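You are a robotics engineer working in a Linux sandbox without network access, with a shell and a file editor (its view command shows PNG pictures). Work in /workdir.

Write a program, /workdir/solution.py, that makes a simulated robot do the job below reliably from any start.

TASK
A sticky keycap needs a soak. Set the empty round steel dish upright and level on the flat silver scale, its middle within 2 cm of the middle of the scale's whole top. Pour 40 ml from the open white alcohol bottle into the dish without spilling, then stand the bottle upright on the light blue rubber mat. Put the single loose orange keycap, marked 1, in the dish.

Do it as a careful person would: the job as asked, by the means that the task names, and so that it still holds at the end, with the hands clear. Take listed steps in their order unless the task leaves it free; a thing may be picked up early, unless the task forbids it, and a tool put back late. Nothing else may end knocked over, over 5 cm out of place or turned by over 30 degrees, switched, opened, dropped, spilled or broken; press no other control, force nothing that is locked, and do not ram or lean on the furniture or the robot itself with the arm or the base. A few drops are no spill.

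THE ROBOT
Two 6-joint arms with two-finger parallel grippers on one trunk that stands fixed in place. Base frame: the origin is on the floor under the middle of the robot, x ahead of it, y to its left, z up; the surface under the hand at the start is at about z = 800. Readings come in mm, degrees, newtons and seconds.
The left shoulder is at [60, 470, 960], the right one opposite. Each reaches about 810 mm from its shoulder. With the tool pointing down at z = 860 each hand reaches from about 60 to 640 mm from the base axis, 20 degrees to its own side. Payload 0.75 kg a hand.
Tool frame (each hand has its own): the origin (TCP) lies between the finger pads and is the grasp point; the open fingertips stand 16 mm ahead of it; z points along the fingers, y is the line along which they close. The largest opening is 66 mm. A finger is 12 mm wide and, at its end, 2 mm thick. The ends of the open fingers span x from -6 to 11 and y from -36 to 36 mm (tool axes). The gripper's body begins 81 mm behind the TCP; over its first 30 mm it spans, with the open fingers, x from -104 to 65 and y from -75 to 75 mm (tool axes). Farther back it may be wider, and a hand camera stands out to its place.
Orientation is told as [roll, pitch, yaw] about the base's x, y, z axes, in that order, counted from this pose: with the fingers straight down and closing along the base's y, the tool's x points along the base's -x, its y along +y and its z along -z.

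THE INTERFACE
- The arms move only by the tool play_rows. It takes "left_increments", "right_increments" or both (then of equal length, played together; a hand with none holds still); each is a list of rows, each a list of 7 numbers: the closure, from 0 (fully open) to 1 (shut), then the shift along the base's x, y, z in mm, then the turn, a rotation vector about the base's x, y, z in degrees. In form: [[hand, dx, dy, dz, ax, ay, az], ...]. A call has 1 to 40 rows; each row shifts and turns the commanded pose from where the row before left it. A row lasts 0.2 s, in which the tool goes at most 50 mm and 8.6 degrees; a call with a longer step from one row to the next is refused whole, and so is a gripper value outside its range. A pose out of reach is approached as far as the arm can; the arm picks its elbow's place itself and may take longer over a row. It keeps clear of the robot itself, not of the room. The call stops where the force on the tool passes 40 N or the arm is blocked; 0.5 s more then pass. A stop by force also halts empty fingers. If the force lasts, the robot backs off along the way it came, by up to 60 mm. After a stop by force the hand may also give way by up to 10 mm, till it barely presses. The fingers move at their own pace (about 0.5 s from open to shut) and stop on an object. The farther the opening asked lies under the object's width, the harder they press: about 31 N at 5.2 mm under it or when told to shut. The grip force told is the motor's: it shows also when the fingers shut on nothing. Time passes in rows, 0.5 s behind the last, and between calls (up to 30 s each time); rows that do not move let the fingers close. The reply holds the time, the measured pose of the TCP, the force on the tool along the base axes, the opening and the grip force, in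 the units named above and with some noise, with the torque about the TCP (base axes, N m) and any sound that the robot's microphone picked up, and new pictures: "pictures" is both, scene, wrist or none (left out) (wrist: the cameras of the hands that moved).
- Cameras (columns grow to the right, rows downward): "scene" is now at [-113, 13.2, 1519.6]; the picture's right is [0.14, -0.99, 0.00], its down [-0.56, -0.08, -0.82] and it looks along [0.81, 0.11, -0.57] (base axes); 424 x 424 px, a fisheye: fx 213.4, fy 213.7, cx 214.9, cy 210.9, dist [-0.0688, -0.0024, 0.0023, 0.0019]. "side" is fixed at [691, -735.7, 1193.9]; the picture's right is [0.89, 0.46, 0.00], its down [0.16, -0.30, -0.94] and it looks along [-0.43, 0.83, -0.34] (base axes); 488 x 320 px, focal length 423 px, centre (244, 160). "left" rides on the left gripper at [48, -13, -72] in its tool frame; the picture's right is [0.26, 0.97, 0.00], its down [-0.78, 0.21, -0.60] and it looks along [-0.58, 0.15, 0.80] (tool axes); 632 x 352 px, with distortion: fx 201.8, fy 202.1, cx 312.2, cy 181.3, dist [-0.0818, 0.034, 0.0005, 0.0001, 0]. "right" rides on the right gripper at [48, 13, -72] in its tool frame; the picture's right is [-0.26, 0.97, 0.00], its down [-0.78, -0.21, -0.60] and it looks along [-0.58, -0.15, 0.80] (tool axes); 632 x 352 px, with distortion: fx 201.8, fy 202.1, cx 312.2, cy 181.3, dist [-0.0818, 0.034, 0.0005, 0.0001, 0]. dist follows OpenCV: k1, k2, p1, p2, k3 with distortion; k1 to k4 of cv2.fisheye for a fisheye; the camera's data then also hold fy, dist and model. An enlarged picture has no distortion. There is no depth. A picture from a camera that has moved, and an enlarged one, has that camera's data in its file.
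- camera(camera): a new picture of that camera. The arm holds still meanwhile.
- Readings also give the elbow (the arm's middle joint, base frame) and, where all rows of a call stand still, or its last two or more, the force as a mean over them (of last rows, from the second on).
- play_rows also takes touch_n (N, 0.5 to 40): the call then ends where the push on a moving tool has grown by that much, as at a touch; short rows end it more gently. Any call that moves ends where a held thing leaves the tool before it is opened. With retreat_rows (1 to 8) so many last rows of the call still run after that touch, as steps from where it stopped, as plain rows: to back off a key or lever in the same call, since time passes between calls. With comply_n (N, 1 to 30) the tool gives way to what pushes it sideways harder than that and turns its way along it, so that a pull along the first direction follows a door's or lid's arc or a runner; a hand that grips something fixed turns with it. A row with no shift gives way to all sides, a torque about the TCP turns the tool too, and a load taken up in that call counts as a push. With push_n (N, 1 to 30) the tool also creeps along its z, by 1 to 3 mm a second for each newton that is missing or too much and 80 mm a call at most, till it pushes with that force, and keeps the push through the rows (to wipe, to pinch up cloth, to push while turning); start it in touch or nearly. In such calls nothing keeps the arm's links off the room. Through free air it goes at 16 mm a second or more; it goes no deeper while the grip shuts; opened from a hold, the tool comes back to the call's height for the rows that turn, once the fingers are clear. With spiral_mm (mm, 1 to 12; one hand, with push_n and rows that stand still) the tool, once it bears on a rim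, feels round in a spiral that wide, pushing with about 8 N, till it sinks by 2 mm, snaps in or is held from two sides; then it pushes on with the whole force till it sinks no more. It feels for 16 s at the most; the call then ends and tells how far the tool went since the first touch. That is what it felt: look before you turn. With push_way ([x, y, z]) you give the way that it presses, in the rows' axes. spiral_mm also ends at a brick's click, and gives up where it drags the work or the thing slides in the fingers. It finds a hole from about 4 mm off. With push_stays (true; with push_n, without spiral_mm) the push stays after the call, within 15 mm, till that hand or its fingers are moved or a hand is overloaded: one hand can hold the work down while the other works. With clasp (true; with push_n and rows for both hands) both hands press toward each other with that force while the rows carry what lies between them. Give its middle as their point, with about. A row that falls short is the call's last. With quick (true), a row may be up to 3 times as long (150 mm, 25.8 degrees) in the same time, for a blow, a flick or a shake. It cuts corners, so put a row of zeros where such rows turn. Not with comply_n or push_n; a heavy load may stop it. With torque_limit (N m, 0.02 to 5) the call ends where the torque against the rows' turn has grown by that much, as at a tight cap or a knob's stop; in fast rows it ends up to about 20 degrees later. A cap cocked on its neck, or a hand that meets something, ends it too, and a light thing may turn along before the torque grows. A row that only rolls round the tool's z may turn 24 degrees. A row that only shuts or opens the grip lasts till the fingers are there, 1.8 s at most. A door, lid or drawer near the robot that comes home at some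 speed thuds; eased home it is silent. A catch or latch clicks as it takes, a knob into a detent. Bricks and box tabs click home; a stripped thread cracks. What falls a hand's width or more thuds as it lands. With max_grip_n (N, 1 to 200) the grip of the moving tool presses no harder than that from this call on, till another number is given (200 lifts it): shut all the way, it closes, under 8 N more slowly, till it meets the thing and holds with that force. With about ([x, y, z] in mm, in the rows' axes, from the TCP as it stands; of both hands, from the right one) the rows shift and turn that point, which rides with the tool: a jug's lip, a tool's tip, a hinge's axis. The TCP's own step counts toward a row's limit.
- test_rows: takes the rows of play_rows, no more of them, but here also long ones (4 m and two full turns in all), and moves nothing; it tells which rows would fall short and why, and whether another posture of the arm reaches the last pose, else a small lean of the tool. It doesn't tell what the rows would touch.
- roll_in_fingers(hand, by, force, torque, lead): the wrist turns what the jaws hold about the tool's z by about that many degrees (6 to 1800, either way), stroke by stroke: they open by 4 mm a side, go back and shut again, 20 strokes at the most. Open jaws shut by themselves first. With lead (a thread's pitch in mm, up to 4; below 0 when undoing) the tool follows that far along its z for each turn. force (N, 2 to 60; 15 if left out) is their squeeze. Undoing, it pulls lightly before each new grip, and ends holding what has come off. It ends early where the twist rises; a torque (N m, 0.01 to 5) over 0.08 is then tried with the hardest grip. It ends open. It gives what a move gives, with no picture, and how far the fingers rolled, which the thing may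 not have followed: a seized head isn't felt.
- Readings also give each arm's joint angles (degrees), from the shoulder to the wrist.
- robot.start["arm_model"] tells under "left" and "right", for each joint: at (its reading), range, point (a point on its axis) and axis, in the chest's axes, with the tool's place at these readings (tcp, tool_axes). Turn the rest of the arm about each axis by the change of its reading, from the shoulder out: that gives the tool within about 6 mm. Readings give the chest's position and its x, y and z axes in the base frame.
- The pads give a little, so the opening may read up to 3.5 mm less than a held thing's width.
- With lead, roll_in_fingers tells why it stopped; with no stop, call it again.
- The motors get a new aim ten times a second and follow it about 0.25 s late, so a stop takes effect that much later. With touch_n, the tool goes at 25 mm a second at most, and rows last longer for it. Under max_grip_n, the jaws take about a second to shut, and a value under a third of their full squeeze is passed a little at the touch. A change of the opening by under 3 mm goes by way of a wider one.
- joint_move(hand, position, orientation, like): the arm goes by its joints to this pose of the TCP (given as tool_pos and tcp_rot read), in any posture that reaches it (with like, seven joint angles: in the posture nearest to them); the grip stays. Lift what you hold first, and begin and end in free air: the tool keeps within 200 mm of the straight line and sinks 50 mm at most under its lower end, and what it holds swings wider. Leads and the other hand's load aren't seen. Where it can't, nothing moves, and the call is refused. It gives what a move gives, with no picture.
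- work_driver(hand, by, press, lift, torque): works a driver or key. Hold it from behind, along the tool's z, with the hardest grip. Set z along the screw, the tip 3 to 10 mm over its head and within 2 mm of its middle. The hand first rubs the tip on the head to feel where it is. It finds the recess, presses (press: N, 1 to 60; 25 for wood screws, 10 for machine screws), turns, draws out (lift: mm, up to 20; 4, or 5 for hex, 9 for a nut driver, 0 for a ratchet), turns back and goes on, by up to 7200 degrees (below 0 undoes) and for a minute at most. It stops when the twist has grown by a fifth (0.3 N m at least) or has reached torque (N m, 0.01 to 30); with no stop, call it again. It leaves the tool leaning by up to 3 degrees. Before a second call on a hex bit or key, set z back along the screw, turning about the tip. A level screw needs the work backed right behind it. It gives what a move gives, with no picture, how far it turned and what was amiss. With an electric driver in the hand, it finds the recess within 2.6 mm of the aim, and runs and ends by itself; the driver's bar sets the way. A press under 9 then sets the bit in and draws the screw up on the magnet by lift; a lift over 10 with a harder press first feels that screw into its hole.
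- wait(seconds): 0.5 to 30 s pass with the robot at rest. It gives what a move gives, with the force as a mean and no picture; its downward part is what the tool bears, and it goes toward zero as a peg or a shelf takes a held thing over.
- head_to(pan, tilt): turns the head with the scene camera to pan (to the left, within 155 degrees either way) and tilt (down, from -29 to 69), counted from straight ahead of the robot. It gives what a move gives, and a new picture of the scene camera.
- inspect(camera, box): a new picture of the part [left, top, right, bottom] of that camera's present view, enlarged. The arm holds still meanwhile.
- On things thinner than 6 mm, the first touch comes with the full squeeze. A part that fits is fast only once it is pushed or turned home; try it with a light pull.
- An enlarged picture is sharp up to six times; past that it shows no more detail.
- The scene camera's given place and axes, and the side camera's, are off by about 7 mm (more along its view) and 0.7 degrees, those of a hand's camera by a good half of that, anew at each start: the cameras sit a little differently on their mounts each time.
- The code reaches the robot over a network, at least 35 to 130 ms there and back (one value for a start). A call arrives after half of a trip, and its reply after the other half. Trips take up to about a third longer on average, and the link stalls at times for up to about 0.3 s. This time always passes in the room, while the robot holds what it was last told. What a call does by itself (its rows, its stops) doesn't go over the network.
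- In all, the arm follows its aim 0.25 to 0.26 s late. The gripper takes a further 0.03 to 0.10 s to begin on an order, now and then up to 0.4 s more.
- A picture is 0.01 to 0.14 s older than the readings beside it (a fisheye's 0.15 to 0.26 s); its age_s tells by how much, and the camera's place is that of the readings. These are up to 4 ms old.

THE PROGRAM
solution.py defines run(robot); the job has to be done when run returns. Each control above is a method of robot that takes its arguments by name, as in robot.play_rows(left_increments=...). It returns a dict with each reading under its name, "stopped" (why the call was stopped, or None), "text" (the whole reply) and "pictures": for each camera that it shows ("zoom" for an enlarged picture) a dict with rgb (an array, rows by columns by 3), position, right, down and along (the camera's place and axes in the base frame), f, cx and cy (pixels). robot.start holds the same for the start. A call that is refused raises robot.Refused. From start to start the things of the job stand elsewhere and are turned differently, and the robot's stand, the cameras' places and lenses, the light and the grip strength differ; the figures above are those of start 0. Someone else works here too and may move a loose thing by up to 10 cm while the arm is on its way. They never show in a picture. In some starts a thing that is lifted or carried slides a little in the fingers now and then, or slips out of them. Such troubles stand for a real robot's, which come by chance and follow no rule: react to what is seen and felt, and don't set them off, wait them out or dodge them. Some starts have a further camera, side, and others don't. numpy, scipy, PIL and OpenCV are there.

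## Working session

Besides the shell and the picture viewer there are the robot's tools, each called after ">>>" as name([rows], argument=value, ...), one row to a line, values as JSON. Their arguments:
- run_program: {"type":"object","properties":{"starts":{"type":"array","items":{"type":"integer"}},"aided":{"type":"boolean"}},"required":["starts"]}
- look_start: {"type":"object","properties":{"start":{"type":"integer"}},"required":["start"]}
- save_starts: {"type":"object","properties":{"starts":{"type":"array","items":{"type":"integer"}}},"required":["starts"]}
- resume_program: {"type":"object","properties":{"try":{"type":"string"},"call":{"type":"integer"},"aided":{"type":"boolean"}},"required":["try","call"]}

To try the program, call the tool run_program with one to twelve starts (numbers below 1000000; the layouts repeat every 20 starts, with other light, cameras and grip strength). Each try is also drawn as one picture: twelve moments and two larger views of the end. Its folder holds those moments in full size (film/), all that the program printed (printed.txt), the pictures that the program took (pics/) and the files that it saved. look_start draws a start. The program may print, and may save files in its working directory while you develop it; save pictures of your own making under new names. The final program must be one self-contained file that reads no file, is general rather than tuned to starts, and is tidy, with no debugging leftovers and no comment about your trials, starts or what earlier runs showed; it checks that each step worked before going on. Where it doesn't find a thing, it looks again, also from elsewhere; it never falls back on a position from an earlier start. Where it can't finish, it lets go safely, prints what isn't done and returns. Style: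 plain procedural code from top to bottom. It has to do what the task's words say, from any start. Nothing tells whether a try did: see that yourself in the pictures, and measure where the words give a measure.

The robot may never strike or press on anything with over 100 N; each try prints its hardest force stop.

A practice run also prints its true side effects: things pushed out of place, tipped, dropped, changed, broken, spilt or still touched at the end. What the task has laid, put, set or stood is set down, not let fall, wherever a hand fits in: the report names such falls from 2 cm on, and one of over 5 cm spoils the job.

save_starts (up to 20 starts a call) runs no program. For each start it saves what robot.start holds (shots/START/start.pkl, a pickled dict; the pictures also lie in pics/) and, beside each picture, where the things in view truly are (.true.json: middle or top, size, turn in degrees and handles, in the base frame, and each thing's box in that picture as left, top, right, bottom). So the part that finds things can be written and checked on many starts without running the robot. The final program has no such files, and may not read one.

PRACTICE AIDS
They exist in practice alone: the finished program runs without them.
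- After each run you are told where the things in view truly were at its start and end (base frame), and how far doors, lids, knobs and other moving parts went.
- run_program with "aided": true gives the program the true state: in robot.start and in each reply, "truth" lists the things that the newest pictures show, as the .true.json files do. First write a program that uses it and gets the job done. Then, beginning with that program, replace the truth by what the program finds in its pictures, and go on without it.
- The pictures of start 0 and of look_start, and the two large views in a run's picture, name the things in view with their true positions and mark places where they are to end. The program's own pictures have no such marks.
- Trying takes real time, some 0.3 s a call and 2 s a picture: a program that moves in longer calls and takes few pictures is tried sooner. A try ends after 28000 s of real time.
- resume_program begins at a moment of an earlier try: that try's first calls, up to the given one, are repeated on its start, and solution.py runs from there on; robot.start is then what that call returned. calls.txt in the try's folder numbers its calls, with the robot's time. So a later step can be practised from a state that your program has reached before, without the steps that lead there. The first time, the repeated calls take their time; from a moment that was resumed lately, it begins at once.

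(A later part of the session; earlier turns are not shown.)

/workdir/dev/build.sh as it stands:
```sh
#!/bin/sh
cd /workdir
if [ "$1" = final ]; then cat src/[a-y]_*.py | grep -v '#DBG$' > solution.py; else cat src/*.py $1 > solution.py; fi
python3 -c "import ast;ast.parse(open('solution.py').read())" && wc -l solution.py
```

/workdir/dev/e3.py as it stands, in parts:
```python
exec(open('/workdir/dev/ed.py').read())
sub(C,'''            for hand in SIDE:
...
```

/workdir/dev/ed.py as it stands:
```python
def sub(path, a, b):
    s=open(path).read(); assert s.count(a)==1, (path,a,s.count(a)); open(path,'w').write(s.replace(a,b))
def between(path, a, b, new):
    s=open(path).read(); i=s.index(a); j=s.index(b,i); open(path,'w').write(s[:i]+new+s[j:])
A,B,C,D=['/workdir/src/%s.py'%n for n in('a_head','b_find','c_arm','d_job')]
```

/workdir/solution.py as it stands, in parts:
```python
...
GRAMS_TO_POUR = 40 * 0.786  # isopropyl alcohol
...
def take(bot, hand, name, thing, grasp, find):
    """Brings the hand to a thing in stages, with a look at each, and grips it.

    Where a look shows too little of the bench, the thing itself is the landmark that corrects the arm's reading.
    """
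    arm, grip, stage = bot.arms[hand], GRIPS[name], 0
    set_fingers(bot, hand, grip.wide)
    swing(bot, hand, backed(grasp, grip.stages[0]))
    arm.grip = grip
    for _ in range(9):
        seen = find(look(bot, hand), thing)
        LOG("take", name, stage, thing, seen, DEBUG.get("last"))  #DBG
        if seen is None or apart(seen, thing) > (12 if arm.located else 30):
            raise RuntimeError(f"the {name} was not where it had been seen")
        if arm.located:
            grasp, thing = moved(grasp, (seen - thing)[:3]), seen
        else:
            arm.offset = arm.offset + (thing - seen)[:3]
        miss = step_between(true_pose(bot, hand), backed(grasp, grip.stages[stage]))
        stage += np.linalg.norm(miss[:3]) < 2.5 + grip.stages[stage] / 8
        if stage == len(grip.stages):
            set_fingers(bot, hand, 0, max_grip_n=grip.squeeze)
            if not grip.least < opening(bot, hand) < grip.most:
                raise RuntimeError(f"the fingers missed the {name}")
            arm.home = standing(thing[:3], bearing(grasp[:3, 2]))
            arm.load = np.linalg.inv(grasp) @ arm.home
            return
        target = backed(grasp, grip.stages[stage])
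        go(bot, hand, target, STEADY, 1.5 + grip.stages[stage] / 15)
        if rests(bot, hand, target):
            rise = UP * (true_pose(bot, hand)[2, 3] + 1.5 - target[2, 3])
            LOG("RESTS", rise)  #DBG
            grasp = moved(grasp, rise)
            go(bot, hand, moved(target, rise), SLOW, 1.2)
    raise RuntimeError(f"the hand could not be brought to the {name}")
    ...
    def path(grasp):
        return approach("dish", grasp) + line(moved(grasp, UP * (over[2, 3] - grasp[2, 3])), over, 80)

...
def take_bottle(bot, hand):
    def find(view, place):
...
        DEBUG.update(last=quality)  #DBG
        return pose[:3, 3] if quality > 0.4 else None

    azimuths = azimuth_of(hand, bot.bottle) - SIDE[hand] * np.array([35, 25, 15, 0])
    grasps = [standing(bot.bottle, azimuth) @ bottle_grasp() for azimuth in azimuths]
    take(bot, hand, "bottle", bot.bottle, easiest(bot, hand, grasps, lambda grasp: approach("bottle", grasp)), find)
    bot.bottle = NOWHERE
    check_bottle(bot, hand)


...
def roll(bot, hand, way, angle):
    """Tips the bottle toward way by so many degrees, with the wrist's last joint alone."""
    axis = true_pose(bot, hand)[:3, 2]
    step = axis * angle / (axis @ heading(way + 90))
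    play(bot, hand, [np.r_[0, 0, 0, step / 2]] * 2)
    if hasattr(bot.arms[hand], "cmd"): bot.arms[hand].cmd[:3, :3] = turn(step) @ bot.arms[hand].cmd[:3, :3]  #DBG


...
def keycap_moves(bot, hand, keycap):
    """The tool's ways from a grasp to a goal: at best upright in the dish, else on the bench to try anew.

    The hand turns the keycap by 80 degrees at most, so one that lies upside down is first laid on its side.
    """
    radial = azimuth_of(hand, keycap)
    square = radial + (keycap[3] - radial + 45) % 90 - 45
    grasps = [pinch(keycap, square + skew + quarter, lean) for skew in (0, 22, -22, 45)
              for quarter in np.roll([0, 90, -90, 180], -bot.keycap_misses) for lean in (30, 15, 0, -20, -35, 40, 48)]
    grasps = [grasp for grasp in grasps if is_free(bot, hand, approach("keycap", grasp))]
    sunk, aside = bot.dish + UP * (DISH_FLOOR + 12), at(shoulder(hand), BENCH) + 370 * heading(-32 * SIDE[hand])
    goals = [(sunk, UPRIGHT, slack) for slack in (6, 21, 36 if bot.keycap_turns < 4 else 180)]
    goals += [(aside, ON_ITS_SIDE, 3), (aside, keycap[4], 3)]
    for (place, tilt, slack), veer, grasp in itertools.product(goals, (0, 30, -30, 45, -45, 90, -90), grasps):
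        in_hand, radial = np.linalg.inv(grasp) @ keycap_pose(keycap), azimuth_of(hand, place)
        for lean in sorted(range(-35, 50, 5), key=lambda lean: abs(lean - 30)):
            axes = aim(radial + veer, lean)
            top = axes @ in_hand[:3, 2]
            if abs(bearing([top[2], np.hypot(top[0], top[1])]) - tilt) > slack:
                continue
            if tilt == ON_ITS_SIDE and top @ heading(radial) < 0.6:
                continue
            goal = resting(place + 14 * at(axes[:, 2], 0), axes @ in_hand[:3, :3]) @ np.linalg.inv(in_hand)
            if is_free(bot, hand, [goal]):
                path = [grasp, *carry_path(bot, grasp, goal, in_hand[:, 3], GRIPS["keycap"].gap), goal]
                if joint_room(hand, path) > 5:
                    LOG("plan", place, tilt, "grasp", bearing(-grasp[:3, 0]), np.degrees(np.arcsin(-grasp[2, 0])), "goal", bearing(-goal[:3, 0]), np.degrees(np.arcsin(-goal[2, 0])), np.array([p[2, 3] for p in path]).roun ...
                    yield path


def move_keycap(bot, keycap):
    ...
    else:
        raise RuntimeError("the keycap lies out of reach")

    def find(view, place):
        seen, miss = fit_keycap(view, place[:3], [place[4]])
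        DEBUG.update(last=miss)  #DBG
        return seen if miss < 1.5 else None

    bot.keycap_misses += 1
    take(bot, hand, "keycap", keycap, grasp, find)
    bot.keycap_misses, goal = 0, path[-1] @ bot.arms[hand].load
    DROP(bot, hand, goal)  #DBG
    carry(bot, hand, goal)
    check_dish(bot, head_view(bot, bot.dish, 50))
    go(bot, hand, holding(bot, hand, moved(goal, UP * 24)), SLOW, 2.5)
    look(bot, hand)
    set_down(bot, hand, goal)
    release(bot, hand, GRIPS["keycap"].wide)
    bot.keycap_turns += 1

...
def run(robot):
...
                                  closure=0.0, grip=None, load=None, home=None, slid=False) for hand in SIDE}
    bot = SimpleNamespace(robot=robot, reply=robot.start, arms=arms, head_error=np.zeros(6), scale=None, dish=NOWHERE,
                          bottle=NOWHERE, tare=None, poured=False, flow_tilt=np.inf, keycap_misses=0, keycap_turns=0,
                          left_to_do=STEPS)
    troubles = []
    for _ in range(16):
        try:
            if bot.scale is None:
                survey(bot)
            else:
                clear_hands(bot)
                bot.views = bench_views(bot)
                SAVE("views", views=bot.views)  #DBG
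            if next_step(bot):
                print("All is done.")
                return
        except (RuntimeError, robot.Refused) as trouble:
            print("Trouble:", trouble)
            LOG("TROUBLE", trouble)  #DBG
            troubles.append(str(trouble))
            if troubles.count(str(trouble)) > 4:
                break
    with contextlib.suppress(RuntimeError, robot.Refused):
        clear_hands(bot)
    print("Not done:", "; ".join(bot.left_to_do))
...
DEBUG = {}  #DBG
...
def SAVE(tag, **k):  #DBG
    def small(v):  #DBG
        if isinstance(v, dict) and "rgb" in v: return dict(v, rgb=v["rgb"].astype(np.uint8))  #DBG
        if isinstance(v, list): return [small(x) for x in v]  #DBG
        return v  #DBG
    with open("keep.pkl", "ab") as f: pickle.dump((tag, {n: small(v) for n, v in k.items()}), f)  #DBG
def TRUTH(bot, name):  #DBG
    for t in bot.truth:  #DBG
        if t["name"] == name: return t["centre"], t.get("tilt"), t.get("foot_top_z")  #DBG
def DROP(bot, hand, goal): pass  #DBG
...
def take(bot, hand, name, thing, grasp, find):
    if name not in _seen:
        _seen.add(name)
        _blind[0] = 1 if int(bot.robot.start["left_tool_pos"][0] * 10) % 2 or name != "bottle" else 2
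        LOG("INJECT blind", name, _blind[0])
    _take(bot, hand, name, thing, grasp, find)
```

```bash
cd /workdir && cat > dev/e4.py <<'E'
exec(open('/workdir/dev/ed.py').read())
sub(D,'''    bot.keycap_misses += 1
    take(bot, hand, "keycap", keycap, grasp, find)
    bot.keycap_misses, goal = 0, path[-1] @ bot.arms[hand].load
''','''    take(bot, hand, "keycap", keycap, grasp, find)
    goal = path[-1] @ bot.arms[hand].load
''')
sub(D,'-bot.keycap_misses)','-bot.misses)')
sub(D,'keycap_misses=0,','misses=0,')
sub(D,'''    arm.grip = grip
    for _ in range(9):''','''    arm.grip = grip
    bot.misses += 1  # after a miss, the next try comes from another side
    for _ in range(9):''')
sub(D,'''            arm.load = np.linalg.inv(grasp) @ arm.home
''','''            arm.load, bot.misses = np.linalg.inv(grasp) @ arm.home, 0
''')
sub(D,'np.array([35, 25, 15, 0])','np.roll([35, 25, 15, 0], -bot.misses)')
E
python3 dev/e4.py; dev/build.sh final; awk 'length>120{print FILENAME": "FNR": "length}' solution.py; python3 -m pyflakes solution.py 2>&1 | head; python3 - <<'E'
import ast,re
s=open('/workdir/solution.py').read(); t=ast.parse(s)
names=[n.name for n in t.body if isinstance(n,ast.FunctionDef)]
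for n in t.body:
    if isinstance(n,ast.Assign):
        for x in ast.walk(n):
            if isinstance(x,ast.Name) and isinstance(x.ctx,ast.Store): names.append(x.id)
print([n for n in names if len(re.findall(r'\b'+n+r'\b',s))<2])
print(re.findall(r'LOG|SAVE|DEBUG|TRUTH|truth|open\(|DROP',s))
for f in ast.walk(t):
    if isinstance(f,ast.FunctionDef):
        st={x.id for x in ast.walk(f) if isinstance(x,ast.Name) and isinstance(x.ctx,ast.Store)}|{a.arg for a in f.args.args}
        ld={x.id for x in ast.walk(f) if isinstance(x,ast.Name) and isinstance(x.ctx,ast.Load)}
        if st-ld-{'_'}: print(f.name,st-ld)
E
sed -n '/^def post_watcher/,$p' solution.py
```

```text
1286 solution.py
python3.13: No module named pyflakes
['run', 'UPSIDE_DOWN']
[]
def post_watcher(bot, hand, place, target):
    """Holds the empty hand above a place, with its camera toward the target."""
    set_fingers(bot, hand, FULL_OPENING)
    swing(bot, hand, pose_of(at(place, BENCH + 110), aim(bearing(target - place), 26)))


def search(bot, find, name):
    """What find tells of a thing on the scale or the bench. If the head doesn't see it, the hands look."""
    for post in [None, *itertools.product(SIDE, [(300, 340), (440, 300), (360, 120)])]:
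        views = bot.views
        if post is not None:
            hand, (x, y) = post
            place = np.array([x, y * SIDE[hand], BENCH + 220])
            set_fingers(bot, hand, FULL_OPENING)
            swing(bot, hand, pose_of(place, aim(azimuth_of(hand, place), 0)))
            views = [look(bot, hand)]
            park(bot, hand)
        for floor, box in [(SCALE_TOP, around(bot.scale, 170)), (BENCH, MAP_BOX)]:
            found = find(views, floor, box)
            if found is not None and (floor == SCALE_TOP) == on_scale(bot.scale, found):
                return found
    raise RuntimeError(f"the {name} was not found")


def check_scale(bot, views):
    """Takes up the scale's present place, where the views show it well."""
    scale = find_scale(views)
    scale = None if scale is None else fit_scale(views, scale, False)[0]
    if scale is not None:
        bot.scale = scale


def check_dish(bot, view):
    """Makes sure that the dish, where it shows, has not left its place. The scale mirrors it, so near comes first."""
    seen = find_dish([view], SCALE_TOP, around(bot.dish, 48), 0.38)
    seen = find_dish([view], SCALE_TOP, around(bot.dish, 150), 0.65) if seen is None else seen
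    if seen is not None and apart(seen, bot.dish) > 10:
        raise RuntimeError("the dish has been moved")


def weigh(bot, watcher=None):
    """The grams on the scale's display, as the head sees it, or else a hand that watches already or is brought."""
    place = scale_points(bot.scale, [DISPLAY_AT, 0])
    for eye in ["head", watcher or "head", "head", watcher or "left"]:
        if eye == "head":
            view = head_view(bot, place, 16)
        elif watcher:
            view = close_look(bot, eye, place, 45)
        else:
            post_watcher(bot, eye, place + [30, 130, 0], place)
            view = close_look(bot, eye, place, 45)
            park(bot, eye)
        grams = read_display(view, bot.scale)
        if grams is not None and grams > (bot.tare or grams) + 2 * GRAMS_TO_POUR:
            raise RuntimeError("something presses on the scale")
        if grams is not None and grams > (bot.tare or 0) - 3:
            return grams
    raise RuntimeError("the scale's display could not be read")


# ---------------------------------------------------------------- taking and setting down

def other(hand):
    return "left" if hand == "right" else "right"


def azimuth_of(hand, place):
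    return bearing(place[:2] - shoulder(hand)[:2])


def standing(foot, azimuth):
    """The pose of an upright thing, its x being the way that the fingers point."""
    return pose_of(foot, turn(UP * azimuth))


def approach(name, grasp):
    return [backed(grasp, distance) for distance in GRIPS[name].stages]


def take(bot, hand, name, thing, grasp, find):
    """Brings the hand to a thing in stages, with a look at each, and grips it.

    Where a look shows too little of the bench, the thing itself is the landmark that corrects the arm's reading.
    """
    arm, grip, stage = bot.arms[hand], GRIPS[name], 0
    set_fingers(bot, hand, grip.wide)
    swing(bot, hand, backed(grasp, grip.stages[0]))
    arm.grip = grip
    bot.misses += 1  # after a miss, the next try comes from another side
    for _ in range(9):
        seen = find(look(bot, hand), thing)
        if seen is None or apart(seen, thing) > (12 if arm.located else 30):
            raise RuntimeError(f"the {name} was not where it had been seen")
        if arm.located:
            grasp, thing = moved(grasp, (seen - thing)[:3]), seen
        else:
            arm.offset = arm.offset + (thing - seen)[:3]
        miss = step_between(true_pose(bot, hand), backed(grasp, grip.stages[stage]))
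        stage += np.linalg.norm(miss[:3]) < 2.5 + grip.stages[stage] / 8
        if stage == len(grip.stages):
            set_fingers(bot, hand, 0, max_grip_n=grip.squeeze)
            if not grip.least < opening(bot, hand) < grip.most:
                raise RuntimeError(f"the fingers missed the {name}")
            arm.home = standing(thing[:3], bearing(grasp[:3, 2]))
            arm.load, bot.misses = np.linalg.inv(grasp) @ arm.home, 0
            return
        target = backed(grasp, grip.stages[stage])
        go(bot, hand, target, STEADY, 1.5 + grip.stages[stage] / 15)
        if rests(bot, hand, target):
            rise = UP * (true_pose(bot, hand)[2, 3] + 1.5 - target[2, 3])
            grasp = moved(grasp, rise)
            go(bot, hand, moved(target, rise), SLOW, 1.2)
    raise RuntimeError(f"the hand could not be brought to the {name}")


def holding(bot, hand, pose):
    """The tool's pose that gives the held thing this pose."""
    return pose @ np.linalg.inv(bot.arms[hand].load)


def held_pose(bot, hand):
    return true_pose(bot, hand) @ bot.arms[hand].load


def bottle_grasp():
    """The tool's pose in the bottle's own axes."""
    return pose_of([6, 0, BOTTLE_WAIST], aim(0, 55))


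def check_bottle(bot, hand):
    """Measures anew how the bottle sits in the fingers. Once it has slid, only the place of its ring is trusted."""
    arm, view = bot.arms[hand], hand_view(bot, hand)
    pose, quality = fit_near_bottle(view, arm.load, [26, 3, 36, 12, 6])
    shift, drift = ((pose - load)[:3] @ [0, 0, RING_HEIGHT, 1] for load in (arm.load, np.linalg.inv(bottle_grasp())))
    known, arm.slid = arm.slid, arm.slid or quality < 0.4 or np.linalg.norm(drift) > 14
    arm.load = moved(arm.load, shift * (quality > 0.3)) if arm.slid else pose
    if arm.slid and not known or opening(bot, hand) < arm.grip.least:
        raise RuntimeError("the bottle has slid in the fingers")


def finger_points(pose, width):
    depth, x, y, side = lattice([0, 4, 8, 14, 20, 30, 45, 60], [-1, 0, 1], [0, 1], [-1, 1]).T
    points = np.c_[FINGER_MIDDLE + x * (6 + 0.25 * depth), side * (width / 2 + y * (2 + 0.42 * depth)),
                   FINGER_END - depth]
    return points @ pose[:3, :3].T + pose[:3, 3]


def hand_points(pose):
    """Points on the fingers, opened for the keycap, and a little ahead of the gripper's body."""
    body = lattice(np.linspace(-104, 65, 9), np.linspace(-75, 75, 7), [-68])
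    return np.vstack([finger_points(pose, GRIPS["keycap"].wide), body @ pose[:3, :3].T + pose[:3, 3]])


def carry_path(bot, start, goal, foot, gap):
    """The tool's stages from above start to above goal: low, but over dish and bottle where they are in the way.

    Foot is the place of the held thing's foot in the tool's frame.
    """
    stages, heights = [start] + line(start, goal, 28), []
    for pose in stages:
        points = np.vstack([hand_points(pose), pose[:3] @ foot])
        near = [np.linalg.norm((points - thing)[:, :2], axis=1) < 70 for thing in (bot.bottle, bot.dish)]
        ground = np.select(near, [MAT_TOP + BOTTLE_HEIGHT + 10, SCALE_TOP + DISH_HEIGHT + 4], SCALE_TOP)
        heights.append(pose[2, 3] + (ground - points[:, 2]).max() + gap)
    return [pose_of(at(pose[:3, 3], max(heights[max(0, i - 1):i + 2])), pose[:3, :3]) for i, pose in enumerate(stages)]


def carry(bot, hand, goal):
    """Carries the held thing to above a goal, with a look at each stage. Should it slip, it has not far to fall."""
    arm = bot.arms[hand]
    path = carry_path(bot, true_pose(bot, hand), holding(bot, hand, goal), arm.load[:, 3], arm.grip.gap)
    for stage in [pose @ arm.load for pose in path]:
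        for _ in range(3):
            go(bot, hand, holding(bot, hand, stage))
            look(bot, hand)
            if arm.grip is GRIPS["bottle"]:
                check_bottle(bot, hand)
            if held_pose(bot, hand)[2, 3] > stage[2, 3] - 4:
                break


def set_down(bot, hand, pose):
    go(bot, hand, holding(bot, hand, moved(pose, UP * 10)), SLOW, 2)
    go(bot, hand, holding(bot, hand, moved(pose, -UP * 1.5)), SLOW)


def release(bot, hand, width):
    """Opens the hand and draws it back along its fingers."""
    arm = bot.arms[hand]
    distance, arm.grip, arm.home, arm.slid = arm.grip.stages[0], None, None, False
    set_fingers(bot, hand, width)
    go(bot, hand, backed(true_pose(bot, hand), distance))


def clear_hands(bot):
    """Sets what a hand still holds down at its home, and parks both."""
    for hand, arm in bot.arms.items():
        if arm.home is not None and opening(bot, hand) > arm.grip.least:
            carry(bot, hand, arm.home)
            set_down(bot, hand, arm.home)
        if arm.grip is not None:
            release(bot, hand, arm.grip.wide)
        park(bot, hand)


# ---------------------------------------------------------------- the dish

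def dish_grasp(hand, foot, veer):
    """The tool's pose that pinches the dish's wall, so many degrees round from the arm's side."""
    azimuth = azimuth_of(hand, foot) + veer
    axes = aim(azimuth, DISH_FLARE, 90 * SIDE[hand])
    rim = foot + UP * DISH_HEIGHT - DISH_RADIUS * heading(azimuth)
    return pose_of(rim + axes @ [-FINGER_MIDDLE, 0, 4], axes)


def place_dish(bot):
    hand = "left" if bot.dish[1] > bot.scale[1] - 100 else "right"
    over = dish_grasp(hand, at(bot.scale, SCALE_TOP + GRIPS["dish"].gap), 0)

    def path(grasp):
        return approach("dish", grasp) + line(moved(grasp, UP * (over[2, 3] - grasp[2, 3])), over, 80)

    def find(view, place):
        seen = find_dish([view], place[2], around(place, 160))
        return find_dish([view], place[2], around(place, 48), 0.38) if seen is None else seen

    grasps = [dish_grasp(hand, bot.dish, veer) for veer in (0, 30, -30, 55, -55, 80, -80)]
    take(bot, hand, "dish", bot.dish, easiest(bot, hand, grasps, path), find)
    bot.dish, azimuth = NOWHERE, azimuth_of(hand, bot.scale)
    carry(bot, hand, standing(at(bot.scale, SCALE_TOP), azimuth))
    check_scale(bot, [head_view(bot, at(bot.scale, SCALE_TOP), 64)])
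    set_down(bot, hand, standing(at(bot.scale, SCALE_TOP), azimuth))
    release(bot, hand, 20)


# ---------------------------------------------------------------- the bottle

def tipped(bot, hand, azimuth, way, tilt):
    """The bottle's pose, tipped toward way with its lip over the dish, and it and the fingers clear of the rim."""
    tipping = turn(heading(way + 90) * tilt)
    lip = UP * BOTTLE_HEIGHT + NECK_RADIUS * heading(way)
    pose = pose_of(bot.dish - 4 * heading(way) - tipping @ lip, tipping @ turn(UP * azimuth))
    heights = np.arange(BOTTLE_HEIGHT)
    radii = np.interp(heights, *np.transpose(BOTTLE_PROFILE))
    side = (np.outer(heights, UP) + np.outer(radii, heading(way)) - lip) @ tipping.T
    under_side = np.where(side @ heading(way) > -DISH_RADIUS, DISH_HEIGHT, 0) + np.interp(tilt, [45, 70], [25, 14])
    fingers = finger_points(holding(bot, hand, pose), opening(bot, hand)) - bot.dish
    under_fingers = DISH_HEIGHT + np.interp(np.hypot(*fingers.T[:2]) - DISH_RADIUS, [4, 16], [8, -10])
    return moved(pose, UP * max((under_side - side[:, 2]).max(), (under_fingers - fingers[:, 2]).max()))


def take_bottle(bot, hand):
    def find(view, place):
        pose, quality = fit_near_bottle(view, pose_of(place), [20, 20, 8, 0, 0])
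        return pose[:3, 3] if quality > 0.4 else None

    azimuths = azimuth_of(hand, bot.bottle) - SIDE[hand] * np.roll([35, 25, 15, 0], -bot.misses)
    grasps = [standing(bot.bottle, azimuth) @ bottle_grasp() for azimuth in azimuths]
    take(bot, hand, "bottle", bot.bottle, easiest(bot, hand, grasps, lambda grasp: approach("bottle", grasp)), find)
    bot.bottle = NOWHERE
    check_bottle(bot, hand)


def watch_bottle(bot, hand):
    """Corrects the reading of the arm that holds the bottle, by the other hand's and the head's view of it."""
    check_bottle(bot, hand)
    guess = held_pose(bot, hand)
    middle = guess[:3] @ [0, 0, 75, 1]
    views = [close_look(bot, other(hand), middle, 120), head_view(bot, middle, 32)]
    pose, quality = fit_bottle(views, guess, [22, 22, 16, 4, 4])
    if quality < 0.28:
        raise RuntimeError("the held bottle was not seen")
    correct(bot, hand, holding(bot, hand, pose))
    return views[0]


def roll(bot, hand, way, angle):
    """Tips the bottle toward way by so many degrees, with the wrist's last joint alone."""
    axis = true_pose(bot, hand)[:3, 2]
    step = axis * angle / (axis @ heading(way + 90))
    play(bot, hand, [np.r_[0, 0, 0, step / 2]] * 2)


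def meter(bot, hand, way):
    """Tips the flowing bottle a little further whenever the flow has eased, till the scale has gained enough."""
    readings, rolled = [weigh(bot, other(hand))], 0
    while rolled < 15:
        missing = bot.tare + GRAMS_TO_POUR - np.mean(readings[-2:])
        if missing < 0:
            return
        if len(readings) > 7 and readings[-1] - readings[-8] <= max(1, missing / 5):
            angle = np.clip(0.55 * missing / GRAMS_A_DEGREE, 0.2, 1.5)
            roll(bot, hand, way, angle)
            readings, rolled = readings[-1:], rolled + angle
        else:
            time.sleep(0.3)
        readings.append(weigh(bot, other(hand)))
    raise RuntimeError("too little flowed")


def pour(bot, hand):
    """Tips the bottle over the dish till it flows, meters the flow, and rights the bottle."""
    inward, radial = -SIDE[hand], azimuth_of(hand, bot.dish)

    def poses(choice):
        azimuth, way = choice
        upright = standing(bot.dish + UP * 24 - 90 * heading(way), azimuth)
        return [upright] + [tipped(bot, hand, azimuth, way, tilt) for tilt in (50, 70, 90)]

    choices = [radial + inward * np.array([veer, veer + aside]) for aside in (50, 58) for veer in (30, 22, 38)]
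    choice = easiest(bot, hand, choices, lambda choice: [holding(bot, hand, pose) for pose in poses(choice)])
    way, (upright, half_tipped) = choice[1], poses(choice)[:2]
    post_watcher(bot, other(hand), bot.dish + 190 * heading(way - 65 * inward), bot.dish)
    carry(bot, hand, upright)
    watch_bottle(bot, hand)
    go(bot, hand, holding(bot, hand, upright))
    check_dish(bot, head_view(bot, bot.dish, 50))
    arm, before = bot.arms[hand], weigh(bot, other(hand))
    when_upright = arm.offset, arm.twist
    try:
        for tilt in [45, 55, *range(60, 100, 3)]:
            go(bot, hand, holding(bot, hand, tipped(bot, hand, *choice, tilt)))
            check_dish(bot, watch_bottle(bot, hand))
            if tilt >= bot.flow_tilt or weigh(bot, other(hand)) > before + 1:
                bot.flow_tilt = tilt
                break
        meter(bot, hand, way)
    finally:
        roll(bot, hand, way, -6)
        go(bot, hand, holding(bot, hand, half_tipped))
        arm.offset, arm.twist = when_upright
        go(bot, hand, holding(bot, hand, upright))


def stand_bottle(bot, hand, mat):
    """Stands the held bottle on a bare part of the mat that the arm reaches well."""
    points, room = (values[mat[1] > min(33, mat[1].max() - 3)] for values in mat)
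    spots = points[np.argsort(np.linalg.norm(points - shoulder(hand), axis=1) / 25 - np.minimum(room, 48))[:3000:25]]
    choices = [standing(spot, azimuth_of(hand, spot) - SIDE[hand] * veer) for spot in spots for veer in (30, 15)]
    now = true_pose(bot, hand)
    goal = bot.arms[hand].home = easiest(bot, hand, choices, lambda pose: line(now, holding(bot, hand, pose), 150))
    post_watcher(bot, other(hand), at(bot.scale, BENCH) + [60, -190 * SIDE[hand], 0], goal[:3, 3])
    carry(bot, hand, goal)
    watch_bottle(bot, hand)
    go(bot, hand, holding(bot, hand, moved(goal, UP * 20)), SLOW, 4)
    watch_bottle(bot, hand)
    set_down(bot, hand, goal)
    release(bot, hand, FULL_OPENING)


# ---------------------------------------------------------------- the keycap

def is_free(bot, hand, path):
    """Whether the hand keeps off the bench, the scale, the dish and the bottle along these poses, with ease."""
    points = np.vstack([hand_points(pose) for pose in path])
    from_dish, from_bottle = (np.linalg.norm((points - foot)[:, :2], axis=1) for foot in (bot.dish, bot.bottle))
    wall = SCALE_TOP + np.interp(from_dish, [DISH_RADIUS - 10, DISH_RADIUS - 2], [0, DISH_HEIGHT + 2])
    ground = np.select([from_bottle < BOTTLE_RADIUS + 12, from_dish < DISH_RADIUS + 5, on_scale(bot.scale, points)],
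                       [MAT_TOP + BOTTLE_HEIGHT + 10, wall, SCALE_TOP], BENCH)
    return (points[:, 2] > ground - 1).all() and joint_room(hand, path) > 5


def pinch(keycap, azimuth, lean):
    """The tool's pose whose fingertips close on the keycap's widest part, just clear of the ground."""
    axes = aim(azimuth, lean)
    pose = pose_of(keycap_pose(keycap)[:3, 3] - axes @ [FINGER_MIDDLE + 1, 0, FINGER_END - 4], axes)
    lowest = min(pose[2] @ [FINGER_MIDDLE + 1 + x, 0, FINGER_END, 1] for x in (-5, 5))
    return moved(pose, UP * max(0, keycap[2] + 1.5 - lowest))


def keycap_moves(bot, hand, keycap):
    """The tool's ways from a grasp to a goal: at best upright in the dish, else on the bench to try anew.

    The hand turns the keycap by 80 degrees at most, so one that lies upside down is first laid on its side.
    """
    radial = azimuth_of(hand, keycap)
    square = radial + (keycap[3] - radial + 45) % 90 - 45
    grasps = [pinch(keycap, square + skew + quarter, lean) for skew in (0, 22, -22, 45)
              for quarter in np.roll([0, 90, -90, 180], -bot.misses) for lean in (30, 15, 0, -20, -35, 40, 48)]
    grasps = [grasp for grasp in grasps if is_free(bot, hand, approach("keycap", grasp))]
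    sunk, aside = bot.dish + UP * (DISH_FLOOR + 12), at(shoulder(hand), BENCH) + 370 * heading(-32 * SIDE[hand])
    goals = [(sunk, UPRIGHT, slack) for slack in (6, 21, 36 if bot.keycap_turns < 4 else 180)]
    goals += [(aside, ON_ITS_SIDE, 3), (aside, keycap[4], 3)]
    for (place, tilt, slack), veer, grasp in itertools.product(goals, (0, 30, -30, 45, -45, 90, -90), grasps):
        in_hand, radial = np.linalg.inv(grasp) @ keycap_pose(keycap), azimuth_of(hand, place)
        for lean in sorted(range(-35, 50, 5), key=lambda lean: abs(lean - 30)):
            axes = aim(radial + veer, lean)
            top = axes @ in_hand[:3, 2]
            if abs(bearing([top[2], np.hypot(top[0], top[1])]) - tilt) > slack:
                continue
            if tilt == ON_ITS_SIDE and top @ heading(radial) < 0.6:
                continue
            goal = resting(place + 14 * at(axes[:, 2], 0), axes @ in_hand[:3, :3]) @ np.linalg.inv(in_hand)
            if is_free(bot, hand, [goal]):
                path = [grasp, *carry_path(bot, grasp, goal, in_hand[:, 3], GRIPS["keycap"].gap), goal]
                if joint_room(hand, path) > 5:
                    yield path


def move_keycap(bot, keycap):
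    """Looks closely at how the keycap lies, and makes the best move with it that is in reach."""
    hand = min(SIDE, key=lambda hand: apart(shoulder(hand), keycap))
    radial = azimuth_of(hand, keycap)
    post = easiest(bot, hand, [backed(pose_of(keycap[:3], aim(radial + veer, lean)), 200)
                               for lean in (30, 20, 42, 10) for veer in (0, 40, -40)], lambda pose: [pose])
    set_fingers(bot, hand, FULL_OPENING)
    swing(bot, hand, post)
    view = close_look(bot, hand, keycap[:3], 45)
    fits = [fit_keycap(eye, keycap[:3]) for eye in (view, best_view(bot.views, keycap[:3]))]
    keycap, miss = min(fits, key=lambda fit: fit[1])
    if miss > 1.5:
        raise RuntimeError("the keycap was not where it had been seen")
    for grasp, *path in itertools.islice(keycap_moves(bot, hand, keycap), 40):
        if in_reach(bot, hand, approach("keycap", grasp) + path):
            break
    else:
        raise RuntimeError("the keycap lies out of reach")

    def find(view, place):
        seen, miss = fit_keycap(view, place[:3], [place[4]])
        return seen if miss < 1.5 else None

    take(bot, hand, "keycap", keycap, grasp, find)
    goal = path[-1] @ bot.arms[hand].load
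    carry(bot, hand, goal)
    check_dish(bot, head_view(bot, bot.dish, 50))
    go(bot, hand, holding(bot, hand, moved(goal, UP * 24)), SLOW, 2.5)
    look(bot, hand)
    set_down(bot, hand, goal)
    release(bot, hand, GRIPS["keycap"].wide)
    bot.keycap_turns += 1


# ---------------------------------------------------------------- the job

def next_step(bot):
    """Looks over the bench and does the first thing that is left to do. Tells whether all is done."""
    bot.left_to_do = STEPS
    check_scale(bot, bot.views)
    bot.dish = search(bot, find_dish, "dish")
    if apart(bot.dish, bot.scale) > 12:
        place_dish(bot)
        return False

    bot.left_to_do = STEPS[2:] if bot.poured else STEPS[1:]
    bot.bottle, mat = search(bot, find_bottle, "bottle"), mat_room(bot.views)
    if not bot.poured and not on_scale(bot.scale, bot.bottle):
        grams = weigh(bot)
        bot.tare = bot.tare or grams
        bot.poured = grams > bot.tare + GRAMS_TO_POUR - 2.5
    if mat is None:
        raise RuntimeError("the mat was not found")
    if not bot.poured or not on_mat(mat, bot.bottle, BOTTLE_RADIUS - 5):
        hand = "left" if bot.bottle[1] > bot.scale[1] else "right"
        take_bottle(bot, hand)
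        if not bot.poured:
            pour(bot, hand)
        stand_bottle(bot, hand, mat)
        return False

    bot.left_to_do = STEPS[3:]
    if not keycap_in_dish(bot.views, bot.dish):
        keycap = search(bot, find_keycap, "keycap")
        keycap[2] = MAT_TOP if on_mat(mat, keycap, 0) else keycap[2]
        move_keycap(bot, keycap)
        return False
    return True


def run(robot):
    arms = {hand: SimpleNamespace(offset=np.zeros(3), twist=np.eye(4), located=False, lens=None, slack=np.zeros(6),
                                  closure=0.0, grip=None, load=None, home=None, slid=False) for hand in SIDE}
    bot = SimpleNamespace(robot=robot, reply=robot.start, arms=arms, head_error=np.zeros(6), scale=None, dish=NOWHERE,
                          bottle=NOWHERE, tare=None, poured=False, flow_tilt=np.inf, misses=0, keycap_turns=0,
                          left_to_do=STEPS)
    troubles = []
    for _ in range(16):
        try:
            if bot.scale is None:
                survey(bot)
            else:
                clear_hands(bot)
                bot.views = bench_views(bot)
            if next_step(bot):
                print("All is done.")
                return
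        except (RuntimeError, robot.Refused) as trouble:
            print("Trouble:", trouble)
            troubles.append(str(trouble))
            if troubles.count(str(trouble)) > 4:
                break
    with contextlib.suppress(RuntimeError, robot.Refused):
        clear_hands(bot)
    print("Not done:", "; ".join(bot.left_to_do))
```

```bash
cd /workdir && cat > dev/e5.py <<'E'
exec(open('/workdir/dev/ed.py').read())
between(D,'''        if grams is not None and grams > (bot.tare or grams)''','''    raise RuntimeError("the scale's display''','''        if grams is None or grams < (bot.tare or 0) - 2:
            continue
        if grams > (bot.tare or grams) + 2 * GRAMS_TO_POUR:
            raise RuntimeError("something presses on the scale")
        return grams
''')
sub(D,'''    troubles = []
''','''    setbacks, troubles = (RuntimeError, ValueError, cv2.error, robot.Refused), []
''')
sub(D,'except (RuntimeError, robot.Refused) as trouble','except setbacks as trouble')
sub(D,'contextlib.suppress(RuntimeError, robot.Refused)','contextlib.suppress(*setbacks)')
E
python3 dev/e5.py; dev/build.sh final; cp -r src dev/src_v7; cp solution.py dev/final_v7.py; awk 'length>120{print FNR": "length}' solution.py; grep -c DBG solution.py; tail -30 solution.py
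```

```text
1287 solution.py
0
        move_keycap(bot, keycap)
        return False
    return True


def run(robot):
    arms = {hand: SimpleNamespace(offset=np.zeros(3), twist=np.eye(4), located=False, lens=None, slack=np.zeros(6),
                                  closure=0.0, grip=None, load=None, home=None, slid=False) for hand in SIDE}
    bot = SimpleNamespace(robot=robot, reply=robot.start, arms=arms, head_error=np.zeros(6), scale=None, dish=NOWHERE,
                          bottle=NOWHERE, tare=None, poured=False, flow_tilt=np.inf, misses=0, keycap_turns=0,
                          left_to_do=STEPS)
    setbacks, troubles = (RuntimeError, ValueError, cv2.error, robot.Refused), []
    for _ in range(16):
        try:
            if bot.scale is None:
                survey(bot)
            else:
                clear_hands(bot)
                bot.views = bench_views(bot)
            if next_step(bot):
                print("All is done.")
                return
        except setbacks as trouble:
            print("Trouble:", trouble)
            troubles.append(str(trouble))
            if troubles.count(str(trouble)) > 4:
                break
    with contextlib.suppress(*setbacks):
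        clear_hands(bot)
    print("Not done:", "; ".join(bot.left_to_do))
```

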